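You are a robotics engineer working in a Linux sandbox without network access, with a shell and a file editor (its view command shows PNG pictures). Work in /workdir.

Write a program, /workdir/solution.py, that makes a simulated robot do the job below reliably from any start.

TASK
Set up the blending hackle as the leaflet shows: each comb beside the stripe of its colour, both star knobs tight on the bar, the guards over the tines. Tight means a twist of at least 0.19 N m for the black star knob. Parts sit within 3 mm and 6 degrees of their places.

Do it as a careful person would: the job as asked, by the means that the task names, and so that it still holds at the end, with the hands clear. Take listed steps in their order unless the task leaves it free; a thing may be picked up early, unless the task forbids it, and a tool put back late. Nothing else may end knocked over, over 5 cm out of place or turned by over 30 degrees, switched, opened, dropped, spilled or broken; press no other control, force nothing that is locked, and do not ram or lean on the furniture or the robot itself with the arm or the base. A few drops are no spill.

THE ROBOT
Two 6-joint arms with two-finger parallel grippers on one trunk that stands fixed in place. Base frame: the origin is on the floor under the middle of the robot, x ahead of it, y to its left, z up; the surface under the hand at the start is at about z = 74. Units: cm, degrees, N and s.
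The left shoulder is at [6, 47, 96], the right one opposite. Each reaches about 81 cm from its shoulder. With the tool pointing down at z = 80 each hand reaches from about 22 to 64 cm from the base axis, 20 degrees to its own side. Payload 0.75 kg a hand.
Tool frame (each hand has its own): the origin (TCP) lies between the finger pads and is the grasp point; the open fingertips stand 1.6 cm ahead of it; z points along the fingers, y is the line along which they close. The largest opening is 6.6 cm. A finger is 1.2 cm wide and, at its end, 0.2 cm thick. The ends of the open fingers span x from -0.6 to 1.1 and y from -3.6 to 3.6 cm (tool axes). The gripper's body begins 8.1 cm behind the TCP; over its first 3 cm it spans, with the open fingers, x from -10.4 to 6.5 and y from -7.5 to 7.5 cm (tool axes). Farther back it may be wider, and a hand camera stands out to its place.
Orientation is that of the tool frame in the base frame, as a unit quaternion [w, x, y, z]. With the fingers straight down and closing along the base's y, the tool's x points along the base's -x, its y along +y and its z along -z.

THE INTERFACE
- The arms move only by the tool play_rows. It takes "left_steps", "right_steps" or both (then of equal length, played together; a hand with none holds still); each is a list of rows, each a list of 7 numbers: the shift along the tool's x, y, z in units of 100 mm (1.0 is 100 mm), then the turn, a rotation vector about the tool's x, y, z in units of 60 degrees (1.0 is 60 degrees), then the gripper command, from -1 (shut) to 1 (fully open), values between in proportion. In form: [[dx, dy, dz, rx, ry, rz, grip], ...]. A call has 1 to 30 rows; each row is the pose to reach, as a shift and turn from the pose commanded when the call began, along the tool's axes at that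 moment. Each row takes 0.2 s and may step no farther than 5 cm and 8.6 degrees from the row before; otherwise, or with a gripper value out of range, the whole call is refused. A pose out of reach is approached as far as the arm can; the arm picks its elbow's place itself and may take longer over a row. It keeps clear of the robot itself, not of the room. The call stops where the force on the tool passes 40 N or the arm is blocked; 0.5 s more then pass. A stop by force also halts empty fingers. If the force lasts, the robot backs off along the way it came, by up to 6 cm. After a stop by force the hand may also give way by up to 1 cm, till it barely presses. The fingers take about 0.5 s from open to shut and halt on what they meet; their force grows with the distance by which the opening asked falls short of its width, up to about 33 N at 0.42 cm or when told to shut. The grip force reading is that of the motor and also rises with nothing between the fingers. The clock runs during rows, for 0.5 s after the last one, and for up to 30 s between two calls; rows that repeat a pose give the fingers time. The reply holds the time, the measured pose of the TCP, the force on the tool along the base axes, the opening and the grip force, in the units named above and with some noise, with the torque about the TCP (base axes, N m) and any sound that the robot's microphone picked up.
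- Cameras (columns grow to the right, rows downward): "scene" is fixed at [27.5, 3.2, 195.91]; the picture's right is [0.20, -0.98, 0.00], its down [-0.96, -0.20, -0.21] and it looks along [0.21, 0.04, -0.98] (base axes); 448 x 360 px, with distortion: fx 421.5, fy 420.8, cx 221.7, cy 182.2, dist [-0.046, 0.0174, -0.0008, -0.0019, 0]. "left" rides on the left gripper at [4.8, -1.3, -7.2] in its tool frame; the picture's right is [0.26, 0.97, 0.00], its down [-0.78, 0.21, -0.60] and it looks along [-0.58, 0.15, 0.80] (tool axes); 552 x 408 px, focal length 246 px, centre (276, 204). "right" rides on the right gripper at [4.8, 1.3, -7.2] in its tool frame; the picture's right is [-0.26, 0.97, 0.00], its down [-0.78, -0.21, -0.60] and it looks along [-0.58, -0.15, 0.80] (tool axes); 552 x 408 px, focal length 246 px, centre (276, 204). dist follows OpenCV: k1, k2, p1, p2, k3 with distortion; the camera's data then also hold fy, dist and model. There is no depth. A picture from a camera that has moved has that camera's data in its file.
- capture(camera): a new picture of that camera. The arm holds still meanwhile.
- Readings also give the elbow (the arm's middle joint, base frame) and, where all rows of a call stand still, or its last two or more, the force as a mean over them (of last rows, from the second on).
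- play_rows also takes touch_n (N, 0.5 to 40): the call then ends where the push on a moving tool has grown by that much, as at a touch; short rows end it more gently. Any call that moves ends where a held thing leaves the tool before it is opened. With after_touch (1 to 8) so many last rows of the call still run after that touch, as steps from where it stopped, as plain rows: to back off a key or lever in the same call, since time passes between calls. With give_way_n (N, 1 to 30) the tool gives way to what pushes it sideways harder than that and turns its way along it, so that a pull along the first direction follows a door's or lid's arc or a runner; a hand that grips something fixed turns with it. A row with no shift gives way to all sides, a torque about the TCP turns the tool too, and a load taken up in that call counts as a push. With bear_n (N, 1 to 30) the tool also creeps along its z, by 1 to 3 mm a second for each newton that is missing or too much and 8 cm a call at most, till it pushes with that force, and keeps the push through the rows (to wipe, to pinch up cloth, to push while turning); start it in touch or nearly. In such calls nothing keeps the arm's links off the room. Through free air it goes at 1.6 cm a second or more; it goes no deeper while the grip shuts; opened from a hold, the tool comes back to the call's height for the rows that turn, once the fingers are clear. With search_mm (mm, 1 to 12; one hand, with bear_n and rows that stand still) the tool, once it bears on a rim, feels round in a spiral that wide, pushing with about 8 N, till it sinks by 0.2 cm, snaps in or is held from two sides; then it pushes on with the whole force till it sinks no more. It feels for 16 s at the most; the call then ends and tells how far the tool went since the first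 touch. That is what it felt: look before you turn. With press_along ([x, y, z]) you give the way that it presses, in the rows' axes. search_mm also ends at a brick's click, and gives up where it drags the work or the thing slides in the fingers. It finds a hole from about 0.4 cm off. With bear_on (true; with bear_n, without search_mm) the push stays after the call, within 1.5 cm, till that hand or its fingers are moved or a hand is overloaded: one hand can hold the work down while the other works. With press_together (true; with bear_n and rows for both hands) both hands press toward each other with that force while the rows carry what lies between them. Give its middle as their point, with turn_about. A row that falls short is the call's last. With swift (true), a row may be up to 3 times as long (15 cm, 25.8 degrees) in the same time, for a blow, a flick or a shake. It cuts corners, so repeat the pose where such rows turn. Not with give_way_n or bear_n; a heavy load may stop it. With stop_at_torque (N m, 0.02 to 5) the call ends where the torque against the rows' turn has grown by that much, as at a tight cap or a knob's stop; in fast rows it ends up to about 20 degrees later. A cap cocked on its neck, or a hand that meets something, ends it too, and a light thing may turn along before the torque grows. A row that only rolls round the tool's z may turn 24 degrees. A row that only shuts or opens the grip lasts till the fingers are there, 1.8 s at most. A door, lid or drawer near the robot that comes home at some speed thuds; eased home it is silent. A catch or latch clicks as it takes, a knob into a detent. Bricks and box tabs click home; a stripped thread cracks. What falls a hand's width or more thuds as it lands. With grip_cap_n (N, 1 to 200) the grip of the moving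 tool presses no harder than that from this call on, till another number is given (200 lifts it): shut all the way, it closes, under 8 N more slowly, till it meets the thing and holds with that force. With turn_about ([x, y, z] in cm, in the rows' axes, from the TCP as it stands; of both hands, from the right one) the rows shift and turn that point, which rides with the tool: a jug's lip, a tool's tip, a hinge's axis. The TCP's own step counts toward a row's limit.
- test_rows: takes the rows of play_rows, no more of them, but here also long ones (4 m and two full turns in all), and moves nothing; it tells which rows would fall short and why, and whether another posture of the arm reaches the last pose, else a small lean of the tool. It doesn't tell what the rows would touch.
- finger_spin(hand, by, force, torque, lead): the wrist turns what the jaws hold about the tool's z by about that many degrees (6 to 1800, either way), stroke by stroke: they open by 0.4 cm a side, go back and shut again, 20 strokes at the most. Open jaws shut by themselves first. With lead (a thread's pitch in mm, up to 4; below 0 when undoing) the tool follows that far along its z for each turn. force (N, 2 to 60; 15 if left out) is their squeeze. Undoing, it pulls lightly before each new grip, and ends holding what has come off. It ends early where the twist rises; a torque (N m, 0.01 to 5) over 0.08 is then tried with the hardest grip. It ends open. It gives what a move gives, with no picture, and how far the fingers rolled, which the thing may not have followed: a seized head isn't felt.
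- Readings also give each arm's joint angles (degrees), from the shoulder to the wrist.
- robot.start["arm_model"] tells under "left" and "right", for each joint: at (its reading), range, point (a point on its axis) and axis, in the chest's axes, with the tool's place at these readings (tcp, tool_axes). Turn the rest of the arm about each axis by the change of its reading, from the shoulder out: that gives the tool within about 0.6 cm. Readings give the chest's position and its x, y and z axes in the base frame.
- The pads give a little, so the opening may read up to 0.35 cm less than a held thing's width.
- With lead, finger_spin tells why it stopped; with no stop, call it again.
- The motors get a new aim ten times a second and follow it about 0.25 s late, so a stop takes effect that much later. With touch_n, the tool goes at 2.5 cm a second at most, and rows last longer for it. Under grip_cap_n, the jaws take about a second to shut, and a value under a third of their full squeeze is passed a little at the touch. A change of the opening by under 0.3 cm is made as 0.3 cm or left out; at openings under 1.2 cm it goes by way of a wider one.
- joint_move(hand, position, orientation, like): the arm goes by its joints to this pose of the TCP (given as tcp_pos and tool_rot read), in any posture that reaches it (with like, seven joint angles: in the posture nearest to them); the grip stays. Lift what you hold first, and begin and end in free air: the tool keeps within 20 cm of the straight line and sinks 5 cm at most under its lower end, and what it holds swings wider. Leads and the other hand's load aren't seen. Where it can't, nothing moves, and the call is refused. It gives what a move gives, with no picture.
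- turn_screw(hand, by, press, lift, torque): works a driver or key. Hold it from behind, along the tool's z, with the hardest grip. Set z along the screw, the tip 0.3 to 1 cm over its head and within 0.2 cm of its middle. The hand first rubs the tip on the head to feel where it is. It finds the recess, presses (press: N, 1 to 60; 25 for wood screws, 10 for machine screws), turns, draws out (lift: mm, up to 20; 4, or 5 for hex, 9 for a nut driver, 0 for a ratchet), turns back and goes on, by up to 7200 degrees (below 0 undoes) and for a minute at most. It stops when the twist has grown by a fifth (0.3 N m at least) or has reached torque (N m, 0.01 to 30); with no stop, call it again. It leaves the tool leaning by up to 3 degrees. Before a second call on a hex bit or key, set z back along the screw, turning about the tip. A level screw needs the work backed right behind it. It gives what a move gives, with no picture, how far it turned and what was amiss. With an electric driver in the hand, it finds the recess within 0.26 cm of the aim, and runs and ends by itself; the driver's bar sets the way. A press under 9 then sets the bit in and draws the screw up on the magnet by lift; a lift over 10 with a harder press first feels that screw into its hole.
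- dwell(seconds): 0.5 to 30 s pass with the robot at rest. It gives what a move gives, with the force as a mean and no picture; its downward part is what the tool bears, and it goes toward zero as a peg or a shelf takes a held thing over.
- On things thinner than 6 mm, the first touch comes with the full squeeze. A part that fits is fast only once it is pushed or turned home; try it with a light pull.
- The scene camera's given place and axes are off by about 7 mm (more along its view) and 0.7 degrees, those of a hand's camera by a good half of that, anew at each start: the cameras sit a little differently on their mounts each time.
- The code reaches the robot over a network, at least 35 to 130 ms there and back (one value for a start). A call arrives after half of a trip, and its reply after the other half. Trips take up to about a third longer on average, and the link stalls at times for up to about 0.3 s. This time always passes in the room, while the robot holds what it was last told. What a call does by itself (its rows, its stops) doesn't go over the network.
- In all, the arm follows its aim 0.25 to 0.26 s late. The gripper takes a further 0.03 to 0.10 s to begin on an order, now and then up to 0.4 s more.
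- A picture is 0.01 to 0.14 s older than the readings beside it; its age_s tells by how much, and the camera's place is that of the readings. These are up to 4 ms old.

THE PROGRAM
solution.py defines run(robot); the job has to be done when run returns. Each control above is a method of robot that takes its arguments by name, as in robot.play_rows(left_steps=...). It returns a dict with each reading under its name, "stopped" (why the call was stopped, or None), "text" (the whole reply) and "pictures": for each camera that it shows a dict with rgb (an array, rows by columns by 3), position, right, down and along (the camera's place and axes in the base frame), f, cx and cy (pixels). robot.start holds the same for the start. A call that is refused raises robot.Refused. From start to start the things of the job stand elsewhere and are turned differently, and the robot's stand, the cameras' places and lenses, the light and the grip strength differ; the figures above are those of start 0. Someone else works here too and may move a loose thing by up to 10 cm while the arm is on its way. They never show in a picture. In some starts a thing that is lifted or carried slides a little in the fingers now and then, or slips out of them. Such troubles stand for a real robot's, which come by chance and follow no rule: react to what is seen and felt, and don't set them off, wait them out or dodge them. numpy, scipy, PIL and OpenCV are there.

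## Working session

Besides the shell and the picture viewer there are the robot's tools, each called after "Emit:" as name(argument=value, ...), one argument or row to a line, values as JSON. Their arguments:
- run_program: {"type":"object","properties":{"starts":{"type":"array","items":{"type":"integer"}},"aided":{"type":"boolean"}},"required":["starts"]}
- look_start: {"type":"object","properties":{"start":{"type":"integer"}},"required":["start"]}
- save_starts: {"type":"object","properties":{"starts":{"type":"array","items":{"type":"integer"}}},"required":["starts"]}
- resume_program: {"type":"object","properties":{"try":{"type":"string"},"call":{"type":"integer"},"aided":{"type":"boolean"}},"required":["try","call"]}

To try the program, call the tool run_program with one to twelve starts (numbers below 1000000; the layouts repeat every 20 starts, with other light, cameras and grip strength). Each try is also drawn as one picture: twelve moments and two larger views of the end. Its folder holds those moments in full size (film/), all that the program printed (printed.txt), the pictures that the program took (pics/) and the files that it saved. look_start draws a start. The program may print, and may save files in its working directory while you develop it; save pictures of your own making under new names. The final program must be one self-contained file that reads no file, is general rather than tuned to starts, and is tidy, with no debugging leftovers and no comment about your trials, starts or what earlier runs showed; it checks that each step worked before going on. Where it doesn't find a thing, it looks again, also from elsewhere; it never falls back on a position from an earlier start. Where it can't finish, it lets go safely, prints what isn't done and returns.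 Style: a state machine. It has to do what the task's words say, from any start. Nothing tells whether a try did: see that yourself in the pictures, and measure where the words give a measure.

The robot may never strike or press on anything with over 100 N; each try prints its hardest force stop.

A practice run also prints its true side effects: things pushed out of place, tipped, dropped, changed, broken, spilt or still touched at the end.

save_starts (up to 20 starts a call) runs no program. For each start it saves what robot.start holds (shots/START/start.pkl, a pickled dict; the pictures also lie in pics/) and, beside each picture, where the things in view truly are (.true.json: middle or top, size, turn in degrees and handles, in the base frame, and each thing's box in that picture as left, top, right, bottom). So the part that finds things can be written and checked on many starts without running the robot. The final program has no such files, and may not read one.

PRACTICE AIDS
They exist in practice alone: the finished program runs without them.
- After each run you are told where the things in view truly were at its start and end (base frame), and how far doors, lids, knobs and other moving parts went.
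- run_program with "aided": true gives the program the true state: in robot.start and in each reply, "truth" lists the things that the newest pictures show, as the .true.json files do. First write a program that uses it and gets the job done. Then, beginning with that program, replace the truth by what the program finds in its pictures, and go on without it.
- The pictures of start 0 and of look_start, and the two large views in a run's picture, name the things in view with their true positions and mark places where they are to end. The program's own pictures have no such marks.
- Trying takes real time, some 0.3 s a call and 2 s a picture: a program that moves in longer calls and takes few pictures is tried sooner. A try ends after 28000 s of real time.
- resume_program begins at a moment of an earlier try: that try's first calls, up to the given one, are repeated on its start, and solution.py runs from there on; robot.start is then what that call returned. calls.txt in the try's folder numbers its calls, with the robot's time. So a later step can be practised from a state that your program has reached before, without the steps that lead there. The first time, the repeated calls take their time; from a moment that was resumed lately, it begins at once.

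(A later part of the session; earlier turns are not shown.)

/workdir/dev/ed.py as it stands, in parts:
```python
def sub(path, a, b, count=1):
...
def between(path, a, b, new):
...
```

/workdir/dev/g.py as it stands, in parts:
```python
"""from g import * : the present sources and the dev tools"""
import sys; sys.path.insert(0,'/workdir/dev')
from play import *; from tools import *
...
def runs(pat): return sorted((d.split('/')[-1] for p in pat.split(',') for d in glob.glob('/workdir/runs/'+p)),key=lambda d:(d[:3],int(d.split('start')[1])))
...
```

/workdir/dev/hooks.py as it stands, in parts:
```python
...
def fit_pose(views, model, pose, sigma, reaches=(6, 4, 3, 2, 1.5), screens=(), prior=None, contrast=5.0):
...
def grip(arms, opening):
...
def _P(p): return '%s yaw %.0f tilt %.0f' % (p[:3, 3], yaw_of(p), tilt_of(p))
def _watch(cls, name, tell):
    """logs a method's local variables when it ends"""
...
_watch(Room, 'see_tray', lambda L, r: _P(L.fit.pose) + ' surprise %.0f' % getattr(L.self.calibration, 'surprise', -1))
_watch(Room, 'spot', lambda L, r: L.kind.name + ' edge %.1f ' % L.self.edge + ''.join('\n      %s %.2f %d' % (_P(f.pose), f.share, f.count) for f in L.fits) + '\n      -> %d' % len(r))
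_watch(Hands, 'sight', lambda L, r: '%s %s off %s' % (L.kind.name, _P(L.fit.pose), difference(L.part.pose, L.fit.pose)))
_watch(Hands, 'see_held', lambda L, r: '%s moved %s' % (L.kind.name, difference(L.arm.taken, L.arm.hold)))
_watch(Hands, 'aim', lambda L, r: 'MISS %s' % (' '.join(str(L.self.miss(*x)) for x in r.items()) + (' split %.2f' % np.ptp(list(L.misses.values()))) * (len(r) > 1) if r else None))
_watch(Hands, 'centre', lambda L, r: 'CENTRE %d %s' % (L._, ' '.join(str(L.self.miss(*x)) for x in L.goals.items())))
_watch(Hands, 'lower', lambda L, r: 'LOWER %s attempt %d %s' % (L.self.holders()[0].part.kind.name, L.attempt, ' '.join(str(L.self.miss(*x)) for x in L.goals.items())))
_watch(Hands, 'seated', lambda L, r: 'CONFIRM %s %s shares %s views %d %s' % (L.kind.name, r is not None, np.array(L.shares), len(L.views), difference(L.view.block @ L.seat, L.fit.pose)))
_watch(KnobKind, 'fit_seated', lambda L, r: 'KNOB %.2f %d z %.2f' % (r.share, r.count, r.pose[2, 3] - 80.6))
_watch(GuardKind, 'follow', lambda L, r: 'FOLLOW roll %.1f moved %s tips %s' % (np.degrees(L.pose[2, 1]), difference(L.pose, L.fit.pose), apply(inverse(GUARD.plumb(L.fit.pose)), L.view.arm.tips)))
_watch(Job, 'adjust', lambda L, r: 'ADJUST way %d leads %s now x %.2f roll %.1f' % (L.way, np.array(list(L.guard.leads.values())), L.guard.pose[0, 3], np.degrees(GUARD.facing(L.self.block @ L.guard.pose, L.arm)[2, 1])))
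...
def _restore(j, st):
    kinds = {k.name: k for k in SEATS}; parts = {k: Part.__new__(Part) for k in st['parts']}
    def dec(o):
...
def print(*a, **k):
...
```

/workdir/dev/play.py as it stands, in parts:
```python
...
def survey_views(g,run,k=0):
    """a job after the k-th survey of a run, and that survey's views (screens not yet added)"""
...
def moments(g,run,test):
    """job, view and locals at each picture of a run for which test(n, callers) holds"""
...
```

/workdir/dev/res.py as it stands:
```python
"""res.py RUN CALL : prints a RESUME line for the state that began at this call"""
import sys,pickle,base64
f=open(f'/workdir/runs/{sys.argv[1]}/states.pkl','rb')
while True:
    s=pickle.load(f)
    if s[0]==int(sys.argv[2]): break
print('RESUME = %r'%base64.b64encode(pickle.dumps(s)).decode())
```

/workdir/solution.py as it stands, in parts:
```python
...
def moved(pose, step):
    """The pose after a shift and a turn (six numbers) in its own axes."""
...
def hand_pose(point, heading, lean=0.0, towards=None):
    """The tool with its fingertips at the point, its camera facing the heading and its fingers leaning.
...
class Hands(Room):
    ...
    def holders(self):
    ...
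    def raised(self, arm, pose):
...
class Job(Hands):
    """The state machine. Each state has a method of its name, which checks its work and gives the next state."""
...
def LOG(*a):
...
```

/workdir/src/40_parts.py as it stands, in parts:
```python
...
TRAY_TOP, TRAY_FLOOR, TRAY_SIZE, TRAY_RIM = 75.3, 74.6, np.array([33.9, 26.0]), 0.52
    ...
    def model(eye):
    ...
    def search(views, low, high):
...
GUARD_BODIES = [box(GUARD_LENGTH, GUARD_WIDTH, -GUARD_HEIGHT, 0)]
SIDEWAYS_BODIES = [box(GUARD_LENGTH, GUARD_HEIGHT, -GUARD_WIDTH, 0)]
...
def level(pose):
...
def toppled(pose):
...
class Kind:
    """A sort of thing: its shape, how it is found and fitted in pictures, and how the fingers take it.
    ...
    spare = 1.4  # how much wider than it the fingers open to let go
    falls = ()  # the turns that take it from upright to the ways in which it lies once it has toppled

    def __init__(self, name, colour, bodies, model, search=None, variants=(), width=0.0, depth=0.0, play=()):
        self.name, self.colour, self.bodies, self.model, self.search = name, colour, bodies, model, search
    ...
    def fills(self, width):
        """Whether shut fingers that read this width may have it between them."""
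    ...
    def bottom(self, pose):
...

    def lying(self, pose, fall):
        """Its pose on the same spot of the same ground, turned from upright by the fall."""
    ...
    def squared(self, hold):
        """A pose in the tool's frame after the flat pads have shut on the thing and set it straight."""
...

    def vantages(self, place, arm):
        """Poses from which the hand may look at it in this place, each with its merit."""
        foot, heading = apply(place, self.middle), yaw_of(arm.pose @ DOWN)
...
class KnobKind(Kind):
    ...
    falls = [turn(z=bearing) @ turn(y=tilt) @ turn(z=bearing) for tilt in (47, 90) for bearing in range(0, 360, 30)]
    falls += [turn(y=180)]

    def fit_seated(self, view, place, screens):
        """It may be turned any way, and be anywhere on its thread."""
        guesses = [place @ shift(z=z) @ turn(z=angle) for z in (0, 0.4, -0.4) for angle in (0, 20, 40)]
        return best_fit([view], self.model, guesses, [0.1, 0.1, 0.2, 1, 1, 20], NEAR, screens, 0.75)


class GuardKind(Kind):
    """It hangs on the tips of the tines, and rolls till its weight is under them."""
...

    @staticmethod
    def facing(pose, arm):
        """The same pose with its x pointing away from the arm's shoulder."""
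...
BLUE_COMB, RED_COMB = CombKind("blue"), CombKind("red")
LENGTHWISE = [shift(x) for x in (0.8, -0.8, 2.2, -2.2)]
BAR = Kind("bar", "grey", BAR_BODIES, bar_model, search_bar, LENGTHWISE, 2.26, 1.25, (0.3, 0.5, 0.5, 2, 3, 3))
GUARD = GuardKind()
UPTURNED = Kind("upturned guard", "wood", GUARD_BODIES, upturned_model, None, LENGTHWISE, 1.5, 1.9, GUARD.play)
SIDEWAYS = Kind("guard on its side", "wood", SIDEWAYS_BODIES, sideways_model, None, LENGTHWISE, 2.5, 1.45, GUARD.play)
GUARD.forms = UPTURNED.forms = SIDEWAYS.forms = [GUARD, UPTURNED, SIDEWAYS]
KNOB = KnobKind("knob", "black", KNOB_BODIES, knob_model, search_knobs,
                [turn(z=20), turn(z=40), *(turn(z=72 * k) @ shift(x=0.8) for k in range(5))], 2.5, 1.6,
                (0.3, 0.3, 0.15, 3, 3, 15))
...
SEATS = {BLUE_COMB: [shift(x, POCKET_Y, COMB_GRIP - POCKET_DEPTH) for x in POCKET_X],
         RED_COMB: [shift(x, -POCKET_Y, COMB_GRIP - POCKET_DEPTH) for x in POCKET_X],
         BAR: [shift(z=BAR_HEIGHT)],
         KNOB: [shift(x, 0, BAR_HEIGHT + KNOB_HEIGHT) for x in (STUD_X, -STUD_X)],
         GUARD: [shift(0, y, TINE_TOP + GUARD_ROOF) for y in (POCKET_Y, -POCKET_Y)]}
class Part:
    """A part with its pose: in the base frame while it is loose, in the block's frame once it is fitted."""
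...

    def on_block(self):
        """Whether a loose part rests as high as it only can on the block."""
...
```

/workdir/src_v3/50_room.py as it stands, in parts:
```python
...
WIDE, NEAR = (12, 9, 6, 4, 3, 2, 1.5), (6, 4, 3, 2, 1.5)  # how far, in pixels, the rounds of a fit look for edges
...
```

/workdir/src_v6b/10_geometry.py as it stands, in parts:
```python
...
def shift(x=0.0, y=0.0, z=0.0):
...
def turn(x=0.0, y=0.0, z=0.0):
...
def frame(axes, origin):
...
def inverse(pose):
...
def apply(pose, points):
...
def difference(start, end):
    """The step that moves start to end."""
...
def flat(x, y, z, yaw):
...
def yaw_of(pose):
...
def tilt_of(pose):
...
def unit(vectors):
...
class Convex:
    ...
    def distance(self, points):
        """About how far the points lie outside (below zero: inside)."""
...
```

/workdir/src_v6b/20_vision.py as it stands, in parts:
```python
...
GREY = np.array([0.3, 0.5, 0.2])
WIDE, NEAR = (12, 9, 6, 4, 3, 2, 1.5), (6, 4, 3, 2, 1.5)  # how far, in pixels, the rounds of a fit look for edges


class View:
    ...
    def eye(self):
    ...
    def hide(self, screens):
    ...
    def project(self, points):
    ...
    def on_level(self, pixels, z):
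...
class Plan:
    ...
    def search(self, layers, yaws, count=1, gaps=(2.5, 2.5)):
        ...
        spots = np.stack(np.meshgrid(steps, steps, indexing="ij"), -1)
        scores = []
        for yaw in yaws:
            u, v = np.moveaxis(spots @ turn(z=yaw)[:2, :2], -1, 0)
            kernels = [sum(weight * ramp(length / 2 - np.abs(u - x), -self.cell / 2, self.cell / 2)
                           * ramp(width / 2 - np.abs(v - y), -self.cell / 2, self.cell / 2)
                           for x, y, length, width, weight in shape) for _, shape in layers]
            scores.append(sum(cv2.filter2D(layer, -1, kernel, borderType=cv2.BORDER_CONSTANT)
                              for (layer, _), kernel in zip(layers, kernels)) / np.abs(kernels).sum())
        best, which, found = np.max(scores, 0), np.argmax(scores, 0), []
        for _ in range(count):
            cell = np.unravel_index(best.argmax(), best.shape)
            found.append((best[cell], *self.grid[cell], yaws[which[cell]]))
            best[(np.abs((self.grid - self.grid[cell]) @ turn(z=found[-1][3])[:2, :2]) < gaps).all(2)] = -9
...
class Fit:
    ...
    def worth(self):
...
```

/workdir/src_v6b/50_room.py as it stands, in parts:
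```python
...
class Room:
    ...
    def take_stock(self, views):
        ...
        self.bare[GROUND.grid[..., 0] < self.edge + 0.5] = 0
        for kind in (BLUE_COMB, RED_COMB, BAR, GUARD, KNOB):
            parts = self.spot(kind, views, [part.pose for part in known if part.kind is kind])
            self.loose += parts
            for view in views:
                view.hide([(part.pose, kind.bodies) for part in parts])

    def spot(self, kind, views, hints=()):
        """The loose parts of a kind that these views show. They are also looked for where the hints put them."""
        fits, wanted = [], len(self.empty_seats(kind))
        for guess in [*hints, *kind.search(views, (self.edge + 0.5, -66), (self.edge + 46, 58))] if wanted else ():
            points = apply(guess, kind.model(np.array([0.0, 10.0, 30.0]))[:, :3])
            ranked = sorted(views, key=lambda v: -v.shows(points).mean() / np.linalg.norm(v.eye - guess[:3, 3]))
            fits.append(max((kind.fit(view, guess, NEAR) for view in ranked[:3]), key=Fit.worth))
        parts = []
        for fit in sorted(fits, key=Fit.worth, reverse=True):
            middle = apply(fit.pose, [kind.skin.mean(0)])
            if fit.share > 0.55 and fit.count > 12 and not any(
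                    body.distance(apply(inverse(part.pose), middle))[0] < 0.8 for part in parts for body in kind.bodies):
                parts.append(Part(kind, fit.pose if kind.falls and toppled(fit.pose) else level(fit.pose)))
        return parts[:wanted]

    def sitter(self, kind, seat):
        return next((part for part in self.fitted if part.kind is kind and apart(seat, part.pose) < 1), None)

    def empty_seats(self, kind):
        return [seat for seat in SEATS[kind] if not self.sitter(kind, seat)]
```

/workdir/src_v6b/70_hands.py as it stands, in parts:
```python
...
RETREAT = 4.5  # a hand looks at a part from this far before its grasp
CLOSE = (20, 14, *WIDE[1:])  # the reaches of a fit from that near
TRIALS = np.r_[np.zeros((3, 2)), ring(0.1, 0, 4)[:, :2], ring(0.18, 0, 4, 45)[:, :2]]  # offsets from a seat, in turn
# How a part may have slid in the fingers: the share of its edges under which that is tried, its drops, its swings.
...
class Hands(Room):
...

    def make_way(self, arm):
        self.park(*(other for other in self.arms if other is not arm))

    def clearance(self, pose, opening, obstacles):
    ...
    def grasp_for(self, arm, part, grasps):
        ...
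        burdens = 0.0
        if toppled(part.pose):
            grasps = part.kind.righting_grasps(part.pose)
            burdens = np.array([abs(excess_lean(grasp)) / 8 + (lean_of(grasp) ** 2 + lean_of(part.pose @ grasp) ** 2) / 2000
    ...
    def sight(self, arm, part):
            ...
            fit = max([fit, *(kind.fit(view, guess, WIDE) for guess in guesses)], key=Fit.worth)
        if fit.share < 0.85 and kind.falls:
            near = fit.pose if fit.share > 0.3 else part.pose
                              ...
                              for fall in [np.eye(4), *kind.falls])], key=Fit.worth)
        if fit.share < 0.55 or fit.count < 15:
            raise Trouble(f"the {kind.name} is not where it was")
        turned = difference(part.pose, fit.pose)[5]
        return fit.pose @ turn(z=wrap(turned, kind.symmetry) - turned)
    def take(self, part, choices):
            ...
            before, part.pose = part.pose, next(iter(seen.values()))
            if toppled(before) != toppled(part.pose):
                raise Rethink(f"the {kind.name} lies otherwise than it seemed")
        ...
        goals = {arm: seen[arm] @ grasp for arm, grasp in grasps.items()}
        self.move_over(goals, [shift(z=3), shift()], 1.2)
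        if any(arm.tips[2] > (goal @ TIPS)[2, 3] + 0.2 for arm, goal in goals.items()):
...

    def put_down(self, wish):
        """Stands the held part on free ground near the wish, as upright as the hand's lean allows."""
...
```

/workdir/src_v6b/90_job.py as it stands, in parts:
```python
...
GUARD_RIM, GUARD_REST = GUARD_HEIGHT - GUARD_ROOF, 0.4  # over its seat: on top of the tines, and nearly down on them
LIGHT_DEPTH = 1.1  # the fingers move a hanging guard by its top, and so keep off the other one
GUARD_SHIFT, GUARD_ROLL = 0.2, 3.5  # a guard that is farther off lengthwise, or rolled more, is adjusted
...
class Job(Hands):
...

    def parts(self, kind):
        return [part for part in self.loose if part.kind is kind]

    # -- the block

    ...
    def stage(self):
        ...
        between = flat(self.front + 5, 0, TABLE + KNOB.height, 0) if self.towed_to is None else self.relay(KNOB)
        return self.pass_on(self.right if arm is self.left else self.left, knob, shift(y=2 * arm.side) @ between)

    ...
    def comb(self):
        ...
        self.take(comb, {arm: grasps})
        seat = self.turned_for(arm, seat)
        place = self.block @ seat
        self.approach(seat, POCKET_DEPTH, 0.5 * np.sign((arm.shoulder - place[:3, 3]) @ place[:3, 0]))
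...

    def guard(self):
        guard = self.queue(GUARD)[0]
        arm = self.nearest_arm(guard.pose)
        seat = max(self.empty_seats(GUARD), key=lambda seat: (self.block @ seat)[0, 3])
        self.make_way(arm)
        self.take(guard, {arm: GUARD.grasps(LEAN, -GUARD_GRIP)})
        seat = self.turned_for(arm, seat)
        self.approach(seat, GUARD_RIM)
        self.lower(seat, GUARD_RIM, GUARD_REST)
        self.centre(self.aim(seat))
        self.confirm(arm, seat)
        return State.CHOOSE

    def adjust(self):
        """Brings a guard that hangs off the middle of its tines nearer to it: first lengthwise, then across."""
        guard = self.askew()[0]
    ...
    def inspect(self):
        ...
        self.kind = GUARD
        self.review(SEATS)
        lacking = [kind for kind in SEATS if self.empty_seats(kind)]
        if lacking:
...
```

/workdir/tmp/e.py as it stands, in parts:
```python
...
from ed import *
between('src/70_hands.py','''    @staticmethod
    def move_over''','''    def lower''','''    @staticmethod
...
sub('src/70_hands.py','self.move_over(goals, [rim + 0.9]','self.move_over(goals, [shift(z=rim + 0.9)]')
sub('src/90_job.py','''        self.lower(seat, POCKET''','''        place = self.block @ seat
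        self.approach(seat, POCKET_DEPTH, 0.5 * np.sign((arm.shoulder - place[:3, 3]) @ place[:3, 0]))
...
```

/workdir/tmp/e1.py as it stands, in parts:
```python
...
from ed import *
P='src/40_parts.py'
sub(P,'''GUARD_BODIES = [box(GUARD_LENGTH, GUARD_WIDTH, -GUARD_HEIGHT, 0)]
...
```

```bash
cd /workdir; cat > tmp/e2.py <<'E'
import sys; sys.path.insert(0,'/workdir/dev')
from ed import *
P='src/40_parts.py'
sub(P,'''    falls = ()  # the turns that take it from upright to the ways in which it lies once it has toppled
''','''    falls = ()  # the turns that take it from upright to the ways in which it lies once it has toppled
    sure = 0.55  # the share of its edges that has to be found
''')
sub(P,'''    def lying(self, pose, fall):''','''    def at_rest(self, pose):
        """A pose that was seen from afar, rid of a tilt that is only the sighting's."""
        return pose if self.falls and toppled(pose) else level(pose)

    def lying(self, pose, fall):''')
between(P,'class GuardKind(Kind):','    @staticmethod\n    def facing','''class GuardForm(Kind):
    """A guard with one of its faces up: its top or, after a fall, its slot or a side. Its frame is on that face."""

    spare, sure = 0.8, 0.76
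    SLOPES = [(2, 2), (1, 6), (6, 1), (5, 5), (12, 12)]  # how high over the table its two ends may lie

    def __init__(self, name, bodies, model, width, depth):
        super().__init__(name, "wood", bodies, model, search_guards, LENGTHWISE, width, depth, (0.3, 0.05, 0.3, 0.5, 3, 1.5))

    def at_rest(self, pose):
        return pose if tilt_of(pose) > 5 else level(pose)

    def rolled(self, angle, form):
        """The frame of another form, turned by this angle about its length, in its own frame."""
        return shift(*self.middle) @ turn(x=angle) @ shift(*-form.middle)

    def along(self, view, pose, heights):
        """Its pose with the ends at these heights, on the line that the given pose has in the picture."""
        a, b = (view.on_level(view.project(apply(pose, [x, 0, -1])), TABLE + z) for x, z in zip((-9, 9), heights))
        x, y, z = unit(b - a)
        return flat(*(a + b) / 2, np.degrees(np.arctan2(y, x))) @ turn(y=-np.degrees(np.arcsin(z))) @ shift(*-self.middle)

    def fit(self, view, guess, reaches, screens=(), variants=None):
        """Unless it plainly lies as guessed, it is tried in all the ways in which it may have fallen."""
        best = Kind.fit(self, view, guess, reaches, screens, variants)
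        least = 1.15 * best.worth() * (best.share > self.sure)
        for roll, heights, form in itertools.product((0, 25, -25), self.SLOPES, (GUARD, SIDEWAYS)):
            if best.share > 0.93 or roll and best.share < 0.6:
                break
            fit = Kind.fit(form, view, form.along(view, guess, heights) @ form.rolled(roll, form), WIDE, screens)
            if fit.worth() > least and form.bottom(fit.pose) > TABLE - 1.2:
                best, least = fit, fit.worth()
        return best if best.kind is SIDEWAYS else self.face(view, best.pose, screens)

    @staticmethod
    def face(view, pose, screens):
        """The fit of a guard with a narrow face up, which is either its top or its slot."""
        return max((Kind.fit(form, view, pose, NEAR, screens, 1) for form in (GUARD, UPTURNED)), key=Fit.worth)


class GuardKind(GuardForm):
    """The upright guard. It hangs on the tips of the tines, and rolls till its weight is under them."""

    def __init__(self):
        super().__init__("guard", GUARD_BODIES, guard_model, 1.5, 1.9)
        self.seated_model = hanging_guard_model

''')
between(P,'UPTURNED = Kind(','GUARD.forms =','''UPTURNED = GuardForm("upturned guard", GUARD_BODIES, upturned_model, 1.5, 1.9)
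SIDEWAYS = GuardForm("guard on its side", SIDEWAYS_BODIES, sideways_model, 2.5, 1.4)
''')
P='src/50_room.py'
sub(P,"for part in known if part.kind is kind])","for part in known if part.kind in kind.forms])")
sub(P,"view.hide([(part.pose, kind.bodies) for part in parts])","view.hide([(part.pose, part.kind.bodies) for part in parts])")
between(P,"        parts = []\n        for fit in sorted(fits","        return parts[:wanted]",'''        parts = []
        for fit in sorted(fits, key=lambda fit: (fit.share > kind.sure + 0.15, fit.worth()), reverse=True):
            part = Part(fit.kind, fit.kind.at_rest(fit.pose))
            if fit.share > kind.sure and fit.count > 12 and not any(part.overlaps(other) for other in parts):
                parts.append(part)
''')
P='src/40_parts.py'
sub(P,'''    def on_block(self):''','''    def overlaps(self, other):
        """Whether two sightings are of the same part. Long parts may lie across each other."""
        middle = apply(inverse(other.pose) @ self.pose, [self.kind.skin.mean(0)])
        across = self.kind.size[0] > 10 and abs(self.pose[:3, 0] @ other.pose[:3, 0]) < 0.9
        return not across and any(body.distance(middle)[0] < 0.8 for body in other.kind.bodies)

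    def on_block(self):''')
P='src/70_hands.py'
sub(P,"        if toppled(part.pose):\n","        if part.kind.falls and toppled(part.pose):\n")
sub(P,'''        if fit.share < 0.55 or fit.count < 15:
            raise Trouble(f"the {kind.name} is not where it was")
''','''        if fit.share < kind.sure or fit.count < 15:
            raise Trouble(f"the {kind.name} is not where it was")
        if fit.kind is not kind:
            part.kind, part.pose = fit.kind, fit.pose
            raise Rethink(f"the {kind.name} lies otherwise than it seemed")
''')
sub(P,"            if toppled(before) != toppled(part.pose):","            if kind.falls and toppled(before) != toppled(part.pose):")
sub(P,"        self.move_over(goals, [shift(z=3), shift()], 1.2)","        upward = np.eye(4) if kind.falls else part.pose\n        self.move_over(goals, [shift(*3 * upward[:3, 2]), shift()], 1.2)")
sub(P,'''    def make_way(self, arm):
        self.park(*(other for other in self.arms if other is not arm))
''','''    def other(self, arm):
        return self.right if arm is self.left else self.left

    def make_way(self, arm):
        self.park(self.other(arm))
''')
sub(P,'''    def put_down(self, wish):''','''    def meeting(self, giver, offsets):
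        """The pose of the held part, in the air between the arms, in which both hands are most at ease.

        Its x points to the other arm, whose hand is to have the offsets as its poses in the part's frame."""
        def ease(pose):
            tools = [(giver, pose @ inverse(giver.hold)), *((self.other(giver), pose @ offset) for offset in offsets)]
            spare = min(np.minimum(angles - JOINT_LOW, JOINT_HIGH - angles).min()
                        for angles in (arm.solve(tool) for arm, tool in tools))
            rear = max(apply(tool, np.r_[PALM.corners, WRIST.corners])[:, 0].max() for _, tool in tools)
            off_block = min(abs(apply(inverse(self.block), pose[:3, 3])[1]), 10)
            return min(spare, 15) + off_block if spare > 3 and rear < self.front + WORK_DEPTH + 5 else -np.inf

        way = np.sign(offsets[0][1, 2])
        best = max((flat(self.block[0, 3] + x, y, SAFE + 5, swing - 90 * giver.side) @ turn(x=-way * roll)
                    for x, y, swing, roll in itertools.product((0, 4, 8), (0, 6, -6, 12, -12), (0, 25, -25), (45, 32, 58))),
                   key=ease)
        if not np.isfinite(ease(best)):
            raise Trouble("the hands can't meet")
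        return best

    def roll_over(self, giver):
        """Has the other hand take a held guard from the side, which is a quarter turn towards upright for it.

        Gives that hand. Which side of a guard on its side is the top only shows once a hand is before it."""
        taker, part = self.other(giver), giver.part
        ends = turn(z=180 * (apply(inverse(giver.hold), TIPS[:3, 3])[0] > 0))
        giver.hold, giver.taken = giver.hold @ ends, giver.taken @ ends
        form = GUARD if part.kind is SIDEWAYS else SIDEWAYS
        grasp, away = form.grasps(BAR_LEAN, -GUARD_GRIP)[1], shift(z=-2 * RETREAT)
        for angle in (90, -90):
            quarter = part.kind.rolled(angle, form)
            self.make_way(giver)
            self.travel({giver: self.meeting(giver, [quarter @ grasp, quarter @ grasp @ away]) @ inverse(giver.hold)})
            self.see_held(giver, giver.view())
            pose, taker.opening = giver.pose @ giver.hold @ quarter, OPEN
            self.travel({taker: pose @ grasp @ away})
            taker.go(pose @ grasp @ shift(z=-RETREAT), speed=1.5)
            view, screens = taker.view(), [*finger_screens(giver.pose, giver.width), (giver.pose, [PALM])]
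            fit = Kind.fit(form, view, pose, CLOSE, screens)
            fit = fit if form is SIDEWAYS else form.face(view, fit.pose, screens)
            if fit.kind is form and fit.share > 0.6:
                taker.go(fit.pose @ grasp, speed=1.0)
                grip([taker], 0)
                if form.fills(taker.width):
                    break
                grip([taker], OPEN)
            taker.go(taker.pose @ away, speed=1.5)
        else:
            self.park(taker)
            raise Trouble(f"the {taker.name} hand does not get the {part.kind.name}")
        taker.hold = taker.taken = form.squared(inverse(taker.pose) @ fit.pose)
        giver.part, taker.part, part.kind, part.pose = None, part, form, fit.pose
        grip([giver], OPEN)
        giver.go(giver.pose @ away, speed=1.5)
        self.park(giver)
        self.see_held(taker, taker.view())
        return taker

    def put_down(self, wish):''')
P='src/90_job.py'
sub(P,"        return [part for part in self.loose if part.kind is kind]","        return [part for part in self.loose if part.kind in kind.forms]")
sub(P,"self.pass_on(self.right if arm is self.left else self.left, knob,","self.pass_on(self.other(arm), knob,")
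between(P,"    def guard(self):","        seat = self.turned_for(arm, seat)\n        self.approach(seat, GUARD_RIM)",'''    def guard(self):
        """Covers the farther row of tines first. A guard that has fallen is turned upright on the way."""
        guard = max(self.queue(GUARD), key=lambda part: max(apply(part.pose, part.kind.middle)[2], GUARD_LOW))
        arm = self.nearest_arm(guard.pose)
        seat = max(self.empty_seats(GUARD), key=lambda seat: (self.block @ seat)[0, 3])
        options = (guard.kind.grasps(lean, -x) for x, lean in GUARD_GRASPS)
        grasps = next((grasps for grasps in options if self.grasp_for(arm, guard, grasps) is not None and (
            lean_of(grasps[0]) > LEAN - 1 or any(arm.reaches(self.block @ seat @ shift(z=3) @ grasp) for grasp in grasps))), None)
        if grasps is None:
            return self.pass_on(arm, guard, shift(y=10 * arm.side) @ self.relay(guard.kind))
        self.make_way(arm)
        self.take(guard, {arm: grasps})
        while guard.kind is not GUARD:
            arm = self.roll_over(arm)
''')
sub(P,"LIGHT_DEPTH = 1.1 ",'''GUARD_LOW = TRAY_TOP + 1.9  # a loose guard with its middle higher than this may lie on the other one
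GUARD_GRASPS = [(GUARD_GRIP, lean) for lean in (LEAN, 6, 20, 0, 30)] + [(2.5, lean) for lean in (20, 27, 34)]
LIGHT_DEPTH = 1.1 ''')
sub(P,"        self.review(SEATS)\n","        self.review([kind for kind in SEATS if kind is not BAR])\n")
E
python tmp/e2.py; cat dev/ed.py; cat build.sh; sed -i 's/kinds = {k.name: k for k in SEATS}/kinds = {f.name: f for k in SEATS for f in k.forms}/' dev/hooks.py
cat > tmp/f3.py <<'E'
import sys,time; sys.path.insert(0,'/workdir/dev')
from g import *
for run,ks in (('033_start312',range(0,7)),('033_start311',[0]),('033_start315',[0,1]),('033_start317',[0]),('033_start302',[0])):
  for k in ks:
    j,V=survey_views(g,run,k)[:2]; V=V[:8]; j.loose=[p for p in j.loose if p.kind is not GUARD and p.kind is not KNOB]
    for v in V: v.hide(j.screens())
    t=time.time(); P=j.spot(GUARD,V)
    print(run,k,'%.0fs'%(time.time()-t),[(p.kind.name,apply(p.pose,p.kind.middle).round(1).tolist(),round(yaw_of(p.pose)),round(tilt_of(p.pose))) for p in P])
E
python tmp/f3.py; grep -A9 "guard edge" tmp/log.txt | tail -22
```

```text
def sub(path, a, b, count=1):
    path='/workdir/'+path; s = open(path).read(); assert a in s, (path, a); open(path, 'w').write(s.replace(a, b, count))
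def between(path, a, b, new):
    path='/workdir/'+path; s = open(path).read(); i = s.index(a); j = s.index(b, i) if b else len(s); open(path, 'w').write(s[:i] + new + s[j:])
#!/bin/bash
# build.sh final | dev [python lines put before the hooks]
cd /workdir
case "$1" in
 final) cat src/[0-9]*.py > solution.py;;
 dev) { cat src/[0-9]*.py; echo; echo "$2"; cat dev/hooks.py; } > solution.py;;
esac
python -m py_compile solution.py
033_start312 0 20s [('guard', [43.8, -41.6, 76.3], 175, 0), ('guard', [46.8, -31.0, 76.4], 179, 0)]
033_start312 1 32s [('guard', [46.8, -31.0, 76.4], -2, 0), ('guard', [43.7, -41.1, 76.4], 175, 0)]
033_start312 2 37s [('guard on its side', [40.2, -28.2, 77.7], 61, 21), ('guard', [49.5, -31.3, 76.7], 177, 0)]
033_start312 3 29s [('guard on its side', [40.2, -28.2, 77.8], 61, 21), ('guard', [36.3, 30.9, 86.0], 0, 28)]
033_start312 4 33s [('guard on its side', [40.1, -28.1, 77.6], 61, 19), ('guard', [46.7, -31.2, 76.6], 178, 0)]
033_start312 5 31s [('guard on its side', [40.4, -28.2, 77.5], 62, 19), ('upturned guard', [47.6, -31.0, 76.3], 178, 0)]
033_start312 6 36s [('guard on its side', [40.4, -28.1, 77.5], 62, 19), ('guard on its side', [25.5, 32.4, 75.4], 90, 25)]
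033_start311 0 16s [('guard', [38.9, -38.4, 76.9], 2, 0), ('guard', [38.7, -33.1, 77.0], 1, 0)]
033_start315 0 19s [('guard', [44.9, -35.8, 76.6], 1, 0), ('guard', [50.3, -40.5, 76.5], 173, 0)]
033_start315 1 19s [('guard', [50.4, -40.4, 76.3], 173, 0), ('guard', [44.9, -35.7, 76.4], 1, 0)]
033_start317 0 16s [('guard', [49.7, -46.6, 76.4], 157, 0), ('guard', [54.7, -42.4, 76.7], 170, 0)]
033_start302 0 23s [('guard', [54.1, -37.8, 76.1], 167, 0), ('guard', [62.1, -31.4, 76.4], 170, 15)]
      [ 44.92 -35.73  77.73] yaw 1 tilt 0 0.97 109
      [ 45.71 -39.97  77.78] yaw 179 tilt 13 0.79 98
      [ 50.33 -36.02  78.45] yaw -0 tilt 3 0.70 87
      [ 56.48 -41.34  78.24] yaw 167 tilt 16 0.77 84
      [ 39.92 -16.53  86.39] yaw 15 tilt 7 0.78 62
      -> 2
  spot  share 0.57 n 39 guard edge 32.6 
      [ 49.66 -46.62  77.66] yaw 157 tilt 3 0.98 115
      [ 54.69 -42.39  77.95] yaw 170 tilt 2 1.00 107
      [59.58 57.2  77.91] yaw -1 tilt 11 0.61 45
      [71.81 56.51 76.61] yaw 1 tilt 29 0.64 48
      [52.05 57.35 77.81] yaw -0 tilt 18 0.57 39
      [ 57.91 -58.08  75.7 ] yaw 164 tilt 2 0.75 38
      -> 2
  spot  share 0.62 n 71 guard edge 31.6 
      [ 54.07 -37.78  77.38] yaw 167 tilt 5 1.00 76
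      [ 61.94 -31.7   77.69] yaw 170 tilt 15 0.97 70
      [ 52.15 -29.86  79.34] yaw 167 tilt 35 0.65 66
      [ 60.28 -39.09  76.23] yaw 167 tilt 10 0.73 52
      [ 47.19 -36.95  78.94] yaw 168 tilt 3 0.62 71
      [ 65.44 -32.73  79.37] yaw 171 tilt 2 0.70 71
      -> 2
```

```bash
cd /workdir; cat > tmp/e3.py <<'E'
import sys; sys.path.insert(0,'/workdir/dev')
from ed import *
P='src/40_parts.py'
sub(P,'''    def at_rest(self, pose):
        """A pose that was seen from afar, rid of a tilt that is only the sighting's."""
        return pose if self.falls and toppled(pose) else level(pose)

''','')
sub(P,'''    def at_rest(self, pose):
        return pose if tilt_of(pose) > 5 else level(pose)

''','')
between(P,'''    def fit(self, view, guess, reaches, screens=(), variants=None):
        """Unless it plainly''','class GuardKind(GuardForm)','''    @staticmethod
    def fit_fallen(view, guess, screens=()):
        """The best fit of any form, at any slope, along the line that the guess has in the picture."""
        best = Fit(guess, 0, 0, None)
        for roll in (0, 25, -25):
            for heights, form in itertools.product(GuardForm.SLOPES, GUARD.forms):
                fit = form.fit(view, form.along(view, guess, heights) @ form.rolled(roll, form), WIDE, screens)
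                if fit.worth() > best.worth() and form.bottom(fit.pose) > TABLE - 1.2:
                    best = fit
            if not 0.65 < best.share < 0.92:
                break
        return best

    def reconsider(self, view, fit, guess, screens):
        """If it has a narrow face up, that is either its top or its slot."""
        if fit.share < 0.88:
            fallen = self.fit_fallen(view, fit.pose if fit.share > 0.5 else guess, screens)
            fit = fallen if fallen.worth() > 1.15 * fit.worth() else fit
        others = [] if fit.kind is SIDEWAYS else [form for form in (GUARD, UPTURNED) if form is not fit.kind]
        return max([fit, *(form.fit(view, fit.pose, NEAR[1:], screens, 1) for form in others)], key=Fit.worth)


''')
sub(P,'''    def vantages(self, place, arm):
        """Poses from''','''    def reconsider(self, view, fit, guess, screens):
        """The fit, or a better one if the thing has fallen over."""
        return fit

    def vantages(self, place, arm):
        """Poses from''')
sub(P,'''    falls += [turn(y=180)]
''','''    falls += [turn(y=180)]

    def reconsider(self, view, fit, guess, screens):
        near, falls = fit.pose if fit.share > 0.3 else guess, [np.eye(4), *self.falls] * (fit.share < 0.85)
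        return max([fit, *(self.fit(view, self.lying(near, fall), WIDE, screens, 2) for fall in falls)], key=Fit.worth)
''')
P='src/70_hands.py'
between(P,"        if fit.share < 0.85 and kind.falls:","        if fit.share < kind.sure","        fit = kind.reconsider(view, fit, part.pose, screens)\n")
between(P,"            fit = Kind.fit(form, view, pose, CLOSE, screens)","            if fit.kind is form","            fit = form.reconsider(view, form.fit(view, pose, CLOSE, screens), pose, screens)\n")
P='src/50_room.py'
between(P,"        for kind in (BLUE_COMB, RED_COMB, BAR, GUARD, KNOB):","    def sitter(",'''        for kind in (BLUE_COMB, RED_COMB, BAR, GUARD, KNOB):
            hints = [part.pose for part in known if part.kind in kind.forms]
            for spot in (self.spot, *[self.spot_fallen] * 2 * (kind is GUARD)):
                wanted = len(self.empty_seats(kind)) - len(self.parts(kind))
                if wanted > 0:
                    guesses = [*hints, *kind.search(views, (self.edge + 0.5, -66), (self.edge + 46, 58))]
                    parts = spot(kind, views, guesses)[:wanted]
                    self.loose += parts
                    for view in views:
                        view.hide([(part.pose, part.kind.bodies) for part in parts])

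    @staticmethod
    def best_views(kind, views, pose):
        points = apply(pose, kind.model(np.array([0.0, 10.0, 30.0]))[:, :3])
        return sorted(views, key=lambda view: -view.shows(points).mean() / np.linalg.norm(view.eye - pose[:3, 3]))[:3]

    def spot(self, kind, views, guesses):
        """The loose parts of a kind that these views show near the guesses, the surest first."""
        fits = [max((kind.fit(view, guess, NEAR) for view in self.best_views(kind, views, guess)), key=Fit.worth)
                for guess in guesses]
        parts = []
        for fit in sorted(fits, key=Fit.worth, reverse=True):
            part = Part(kind, fit.pose if kind.falls and toppled(fit.pose) else level(fit.pose))
            if fit.share > kind.sure and fit.count > 12 and not any(part.overlaps(other) for other in parts):
                parts.append(part)
        return parts

    def spot_fallen(self, kind, views, guesses):
        """At most one guard that may lie any way. Much fits in one view, so the other views have to bear it out."""
        def support(fit):
            return np.mean([fit_pose([view], fit.kind.model, fit.pose, [0.2] * 3 + [1] * 3).share
                            for view in self.best_views(fit.kind, views, fit.pose)])

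        fits = [kind.fit_fallen(view, guess) for guess in guesses for view in self.best_views(kind, views, guess)[:2]]
        scores = [(support(fit), fit) for fit in fits if fit.share > kind.sure and fit.count > 40 and not any(
            Part(fit.kind, fit.pose).overlaps(other) for other in self.parts(kind))]
        score, fit = max(scores, key=lambda score: score[0], default=(0, None))
        return [Part(fit.kind, fit.pose)] if score > 0.7 else []

    def parts(self, kind):
        return [part for part in self.loose if part.kind in kind.forms]

''')
P='src/90_job.py'
between(P,"    def parts(self, kind):","    # -- the block","")
P='dev/hooks.py'
between(P,"_watch(Room, 'spot'","_watch(Hands, 'sight'",'''_watch(Room, 'spot', lambda L, r: L.kind.name + ' edge %.1f ' % L.self.edge + ''.join('\\n      %s %.2f %d' % (_P(f.pose), f.share, f.count) for f in L.fits) + '\\n      -> %d' % len(r))
_watch(Room, 'spot_fallen', lambda L, r: ''.join('\\n      %s %s %.2f %d support %.2f' % (f.kind.name, _P(f.pose), f.share, f.count, s) for s, f in L.scores) + '\\n      -> %d' % len(r))
_watch(Hands, 'roll_over', lambda L, r: 'ROLL angle %d form %s seen %s off %s' % (L.angle, L.form.name, L.fit.kind.name, difference(L.pose, L.fit.pose)))
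_watch(Hands, 'meeting', lambda L, r: 'MEET %s ease %.1f' % (_P(L.best), L.ease(L.best)))
''')
sub(P,"'%s %s off %s' % (L.kind.name,","'%s %s off %s' % (L.fit.kind.name,")
E
python tmp/e3.py
cat > tmp/f3.py <<'E'
import sys,time; sys.path.insert(0,'/workdir/dev')
from g import *
for run,ks in (('033_start312',range(1,7)),('033_start302',[0])):
  for k in ks:
    j,V=survey_views(g,run,k)[:2]; V=V[:8]; j.loose=[]
    t=time.time(); j.take_stock(V)
    print(run,k,'%.0fs'%(time.time()-t),[(p.kind.name,apply(p.pose,p.kind.middle).round(1).tolist(),round(yaw_of(p.pose)),round(tilt_of(p.pose))) for p in j.parts(GUARD)])
E
python tmp/f3.py; grep support tmp/log.txt | cut -c1-120| tail -32
```

```text
033_start312 1 2s [('guard', [46.8, -31.0, 76.4], -2, 0), ('guard', [43.6, -41.1, 76.4], 175, 0)]
033_start312 2 35s [('guard', [49.6, -31.4, 76.8], 177, 0), ('guard on its side', [40.4, -28.1, 77.5], 62, 19)]
033_start312 3 2s [('guard', [47.8, -31.1, 76.4], 178, 0), ('guard', [40.4, -27.1, 76.5], 70, 0)]
033_start312 4 46s [('guard', [46.7, -31.2, 76.6], 178, 0)]
033_start312 5 34s [('guard', [47.6, -31.2, 76.5], 178, 0), ('guard on its side', [40.2, -28.2, 77.8], 61, 21)]
033_start312 6 56s [('guard', [47.6, -31.1, 76.4], 178, 0)]
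033_start302 0 6s [('guard', [54.1, -37.8, 76.1], 167, 0), ('guard', [62.6, -31.7, 76.0], 171, 0)]
      guard on its side [ 40.19 -27.87  78.45] yaw 61 tilt 21 0.96 111 support 0.96
      guard on its side [ 40.4  -27.84  78.23] yaw 62 tilt 19 0.97 90 support 0.97
      guard on its side [ 39.79 -27.4   76.94] yaw 60 tilt 15 0.93 108 support 0.60
      guard on its side [ 39.79 -27.4   76.94] yaw 60 tilt 15 0.93 108 support 0.60
      guard on its side [ 40.19 -27.95  78.5 ] yaw 61 tilt 21 0.93 117 support 0.97
      guard on its side [ 39.96 -27.39  75.76] yaw 60 tilt 8 0.93 74 support 0.60
      guard on its side [ 39.96 -27.39  75.76] yaw 60 tilt 8 0.93 74 support 0.60
```

```bash
cd /workdir; cat > tmp/e4.py <<'E'
import sys; sys.path.insert(0,'/workdir/dev')
from ed import *
P='src/50_room.py'
between(P,"        def support(fit):","    def parts(self",'''        scores = []
        for guess in guesses:
            for fit in (kind.fit_fallen(view, guess) for view in self.best_views(kind, views, guess)[:2]):
                if fit.share > 0.7 and fit.count > 40:
                    witnesses, model = self.best_views(fit.kind, views, fit.pose), fit.kind.model
                    part = Part(fit.kind, fit_pose(witnesses, model, fit.pose, [2, 2, 2, 6, 8, 6], WIDE).pose)
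                    shares = [fit_pose([view], model, part.pose, [0.2] * 3 + [1] * 3).share for view in witnesses]
                    scores += [(np.mean(shares), part)] * (not any(part.overlaps(other) for other in self.parts(kind)))
        score, part = max(scores, key=lambda score: score[0], default=(0, None))
        return [part] * int(score > 0.7)

''')
P='dev/hooks.py'
sub(P,"""'\\n      %s %s %.2f %d support %.2f' % (f.kind.name, _P(f.pose), f.share, f.count, s) for s, f in L.scores)""","""'\\n      %s %s support %.2f' % (f.kind.name, _P(f.pose), s) for s, f in L.scores) + ' guesses %s' % [(*q[:2, 3].round().tolist(), round(yaw_of(q))) for q in L.guesses]""")
P='src/50_room.py'
sub(P,'''            for spot in (self.spot, *[self.spot_fallen] * 2 * (kind is GUARD)):
''','''            for spot in [self.spot, self.spot_fallen] if kind is GUARD else [self.spot]:
''')
E
python tmp/e4.py; python tmp/f3.py; grep support tmp/log.txt | cut -c1-220| tail -32
```

```text
033_start312 1 2s [('guard', [46.8, -31.0, 76.4], -2, 0), ('guard', [43.6, -41.1, 76.4], 175, 0)]
033_start312 2 33s [('guard', [49.6, -31.4, 76.8], 177, 0), ('guard on its side', [40.2, -28.2, 77.8], 62, 20)]
033_start312 3 2s [('guard', [47.8, -31.1, 76.4], 178, 0), ('guard', [40.4, -27.1, 76.5], 70, 0)]
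033_start312 4 23s [('guard', [46.7, -31.2, 76.6], 178, 0), ('guard on its side', [40.2, -28.2, 77.9], 61, 20)]
033_start312 5 32s [('guard', [47.6, -31.2, 76.5], 178, 0), ('guard on its side', [40.2, -28.3, 77.9], 62, 21)]
033_start312 6 28s [('guard', [47.6, -31.1, 76.4], 178, 0)]
033_start302 0 6s [('guard', [54.1, -37.8, 76.1], 167, 0), ('guard', [62.6, -31.7, 76.0], 171, 0)]
      guard on its side [ 40.2  -27.92  78.59] yaw 62 tilt 20 support 0.96
      guard on its side [ 40.2  -27.92  78.6 ] yaw 62 tilt 20 support 0.95 guesses [(40.0, -29.0, 66), (50.0, 42.0, 0), (41.0, 42.0, 0), (52.0, -36.0, 84), (35.0, -50.0, 174), (49.0, -52.0, 174)]
      guard on its side [ 40.19 -27.9   78.66] yaw 61 tilt 20 support 0.93 guesses [(39.0, -28.0, 51), (31.0, 57.0, 0), (36.0, -34.0, 87), (52.0, -36.0, 87), (50.0, 42.0, 0), (37.0, 42.0, 0)]
      guard on its side [ 40.2  -27.97  78.66] yaw 62 tilt 21 support 0.97 guesses [(40.0, -28.0, 57), (50.0, 42.0, 0), (52.0, -36.0, 84), (31.0, 57.0, 0), (36.0, -38.0, 84), (49.0, -52.0, 174)]
      guard on its side [ 40.48 -27.31  77.67] yaw 60 tilt 10 support 0.53 guesses [(40.0, -28.0, 57), (50.0, 42.0, 0), (52.0, -36.0, 84), (27.0, 34.0, 90), (36.0, -38.0, 84), (31.0, 57.0, 0)]
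```

```bash
cd /workdir; python - <<'E'
import sys; sys.path.insert(0,'/workdir/dev')
from ed import *
sub('src/70_hands.py',"CLOSE = (20, 14, *WIDE[1:])  # the reaches of a fit from that near\n","")
sub('src/20_vision.py',"WIDE, NEAR = (12, 9, 6, 4, 3, 2, 1.5), (6, 4, 3, 2, 1.5)  # how far, in pixels, the rounds of a fit look for edges\n",
"# How far, in pixels, the rounds of a fit look for edges.\nNEAR, WIDE, WIDEST = (6, 4, 3, 2, 1.5), (12, 9, 6, 4, 3, 2, 1.5), (20, 14, 9, 6, 4, 3, 2, 1.5)\n")
sub('src/70_hands.py',"CLOSE","WIDEST",9)
sub('src/40_parts.py',"form.rolled(roll, form), WIDE, screens)","form.rolled(roll, form), WIDEST, screens)")
sub('src/50_room.py',"self.best_views(kind, views, guess)[:2])","self.best_views(kind, views, guess))")
E
python tmp/f3.py; grep support tmp/log.txt | cut -c1-100| tail -32
```

```text
033_start312 1 2s [('guard', [46.8, -31.0, 76.4], -2, 0), ('guard', [43.6, -41.1, 76.4], 175, 0)]
033_start312 2 57s [('guard', [49.6, -31.4, 76.8], 177, 0), ('guard on its side', [40.2, -28.2, 77.8], 62, 20)]
033_start312 3 2s [('guard', [47.8, -31.1, 76.4], 178, 0), ('guard', [40.4, -27.1, 76.5], 70, 0)]
033_start312 4 49s [('guard', [46.7, -31.2, 76.6], 178, 0), ('guard on its side', [40.2, -28.2, 77.9], 61, 20)]
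033_start312 5 53s [('guard', [47.6, -31.2, 76.5], 178, 0), ('guard on its side', [40.2, -28.3, 77.9], 62, 21)]
033_start312 6 48s [('guard', [47.6, -31.1, 76.4], 178, 0), ('guard on its side', [40.2, -28.2, 77.8], 62, 21)]
033_start302 0 6s [('guard', [54.1, -37.8, 76.1], 167, 0), ('guard', [62.6, -31.7, 76.0], 171, 0)]
      guard on its side [ 40.2  -27.92  78.6 ] yaw 62 tilt 20 support 0.94
      guard on its side [ 40.2  -27.92  78.6 ] yaw 62 tilt 20 support 0.95
      guard on its side [ 40.2  -27.92  78.6 ] yaw 62 tilt 20 support 0.96
      upturned guard [ 48.95 -44.07  78.86] yaw 176 tilt 8 support 0.06 guesses [(40.0, -29.0, 66), 
      guard on its side [ 40.19 -27.9   78.66] yaw 61 tilt 20 support 0.92
      guard on its side [ 40.35 -27.12  78.96] yaw 63 tilt 19 support 0.78
      upturned guard [38.27 41.63 75.7 ] yaw 0 tilt 35 support 0.38 guesses [(39.0, -28.0, 51), (31.
      guard on its side [ 40.2  -27.97  78.66] yaw 62 tilt 21 support 0.97
      guard on its side [ 40.2  -27.97  78.66] yaw 62 tilt 21 support 0.97
      guard on its side [ 40.2  -27.97  78.66] yaw 62 tilt 21 support 0.97
      guard [34.77 28.88 86.31] yaw 1 tilt 32 support 0.21
      upturned guard [ 48.72 -44.32  78.62] yaw 174 tilt 11 support 0.23 guesses [(40.0, -28.0, 57),
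      guard on its side [ 40.44 -27.4   77.74] yaw 60 tilt 11 support 0.54
      guard on its side [ 40.23 -27.9   78.54] yaw 62 tilt 21 support 0.96
      upturned guard [50.69 41.55 75.49] yaw -0 tilt 20 support 0.49
      upturned guard [27.34 32.8  74.87] yaw 90 tilt 20 support 0.51
      guard [34.78 29.25 86.55] yaw 3 tilt 32 support 0.20 guesses [(40.0, -28.0, 57), (50.0, 42.0, 
```

```bash
cd /workdir; cat > tmp/f4.py <<'E'
import sys,time; sys.path.insert(0,'/workdir/dev')
from g import *
out=[]
for run in runs('033_*'):
    for j,v,loc in moments(g,run,lambda n,c:c[0]=='sight' and 'guard' in c):
        p=loc['part']
        if p is None: continue
        sc=j.screens([p]); f=p.kind.fit(v,p.pose,WIDEST,sc); u=UPTURNED.fit(v,f.pose,NEAR[1:],sc,1); r=p.kind.reconsider(v,f,p.pose,sc)
        out.append('%s#%d %.2f/%.2f%s'%(run[-3:],v.n,f.share,u.worth()/max(f.worth(),1),'' if r.kind is GUARD else ' '+r.kind.name+' %.2f'%r.share))
print(out)
E
python tmp/f4.py
cat > dev/ex17.py <<'E'

# ---- drops a guard on purpose, to practise the recovery
import random as _random
def TRUTH(j, tag):
    rep = j.robot.capture(camera='scene')
    T = rep.get('truth') or []
    if isinstance(T, dict): T = T.get('things', T)
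    LOG('TRUTH', tag, '#%d' % j.robot.n, [(t['name'][:6], t['centre'], t['yaw'], t['tilt']) for t in T if 'guard' in t['name']])
_approach, _survey = Job.approach, Job.survey
DROPPED = 0
def _approach2(j, seat, rim, berth=0.0):
    global DROPPED
    arm = j.holders()[0]
    if arm.part.kind is not GUARD or DROPPED >= DROPS:
        return _approach(j, seat, rim, berth)
    rng = _random.Random(int(j.block[0, 3] * 1000) + DROPPED); DROPPED += 1
    f = rng.uniform(*FRACTION)
    goal = j.raised(arm, j.block @ seat @ inverse(arm.hold))
    start = hand_pose((j.front + 16, 36 * arm.side, 90), 0, 12)
    j.travel({arm: j.raised(arm, moved(start, difference(start, goal) * f))})
    LOG('DROP', DROPPED, 'at', _P(arm.pose @ arm.hold), 'after setbacks', j.setbacks)
    arm.opening = 2.6
    arm.go(shift(0, -4 * arm.side, 0) @ arm.pose, speed=2.0, may_stop=True)
    grip([arm], 0); j.setbacks = -1
    raise Trouble('dropped on purpose')
def _survey2(j):
    r = _survey(j); TRUTH(j, DROPPED); return r
Job.approach, Job.survey = _approach2, _survey2
E
./build.sh dev "STOP = lambda j, s: j.setbacks > 6; DROPS = 0; FRACTION = (0, .7)" && cat dev/ex17.py >> solution.py && python dev/res.py 033_start312 679 >> solution.py
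```

```text
['300#730 0.97/0.30', '300#804 0.98/0.32', '301#687 0.95/0.30', '301#721 0.98/0.31', '302#816 0.97/0.30', '302#871 0.91/0.31', '303#693 0.95/0.30', '303#717 0.98/0.30', '304#728 1.00/0.31', '304#765 1.00/0.31', '310#879 0.99/0.30', '310#917 0.99/0.31', '311#658 0.97/0.32', '311#685 0.94/0.30', '312#681 0.99/0.30', '312#714 0.97/0.31', '312#774 0.49/0.35 guard on its side 0.99', '312#801 0.42/0.35 guard on its side 0.88', '312#829 0.51/1.88', '312#857 0.47/1.99', '312#859 0.47/1.49 upturned guard 0.50', '313#756 0.96/0.29', '313#780 1.00/0.31', '314#730 0.97/0.30', '314#770 0.96/0.31', '315#718 0.93/0.31', '315#785 0.99/0.30', '315#818 1.00/0.30', '317#757 0.91/0.31', '317#807 0.99/0.30']
```

Emit:
resume_program(
  try="033_start312",
  call=679,
  aided=true,
)

```text
start 312: the program ran to its end; ended at 1422 s after 131 calls; force stops 0; side effects: none; picture: runs/035_start312/film.png
truly, at the start (base frame, cm): hackle block middle [47.9, -4.6, 76.8], turned -148.0 degrees; fine blue comb middle [54.9, 39.2, 79.2], turned 40.0 degrees; fine blue comb middle [41.1, 27.9, 79.2], turned 21.0 degrees; fine blue comb middle [31.8, 23.3, 79.2], turned 48.0 degrees; fine blue comb middle [57.0, 25.8, 79.2], turned 136.0 degrees; coarse red comb middle [53.1, 31.3, 79.2], turned 130.0 degrees; coarse red comb middle [41.7, 36.1, 79.2], turned -118.0 degrees; coarse red comb middle [47.0, 25.2, 79.2], turned 82.0 degrees; coarse red comb middle [37.4, 34.1, 79.2], turned -94.0 degrees; clamp bar middle [41.4, -19.4, 74.6], turned -169.0 degrees; tine guard middle [47.5, -31.2, 76.6], turned -2.0 degrees; tine guard middle [44.5, -41.7, 76.6], turned -5.0 degrees; black star knob middle [29.5, -42.8, 75.5], turned 72.0 degrees; black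 star knob middle [35.3, -45.2, 75.5], turned -169.0 degrees; hackle comb tray middle [44.3, 29.3, 74.6], turned -90.0 degrees; hackle bar tray middle [44.7, -38.7, 74.6], turned -95.0 degrees
truly, at the end (base frame, cm): hackle block middle [35.8, -1.1, 76.8], turned -108.0 degrees; fine blue comb middle [38.1, 0.4, 81.0], turned -108.0 degrees; fine blue comb middle [36.8, -3.8, 81.0], turned -108.0 degrees; fine blue comb middle [35.3, -8.1, 81.0], turned 72.0 degrees; fine blue comb middle [39.5, 4.7, 81.0], turned 72.0 degrees; coarse red comb middle [36.3, 5.8, 81.0], turned 72.0 degrees; coarse red comb middle [33.5, -2.8, 81.0], turned 72.0 degrees; coarse red comb middle [34.9, 1.5, 81.0], turned 72.0 degrees; coarse red comb middle [32.1, -7.1, 81.0], turned -108.0 degrees; clamp bar middle [35.9, -1.1, 78.2], turned -108.0 degrees; tine guard middle [34.2, -0.7, 85.0], turned 72.0 degrees; tine guard middle [37.4, -1.8, 85.0], turned 72.0 degrees; black star knob middle [39.6, 10.4, 79.7], turned -156.0 degrees; black star knob middle [32.0, -12.7, 79.7], turned -25.0 degrees; hackle comb tray middle [44.3, 29.3, 74.6], turned -90.0 degrees; hackle bar tray middle [44.7, -38.7, 74.6], turned -95.0 degrees
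The hackle is set up.
```

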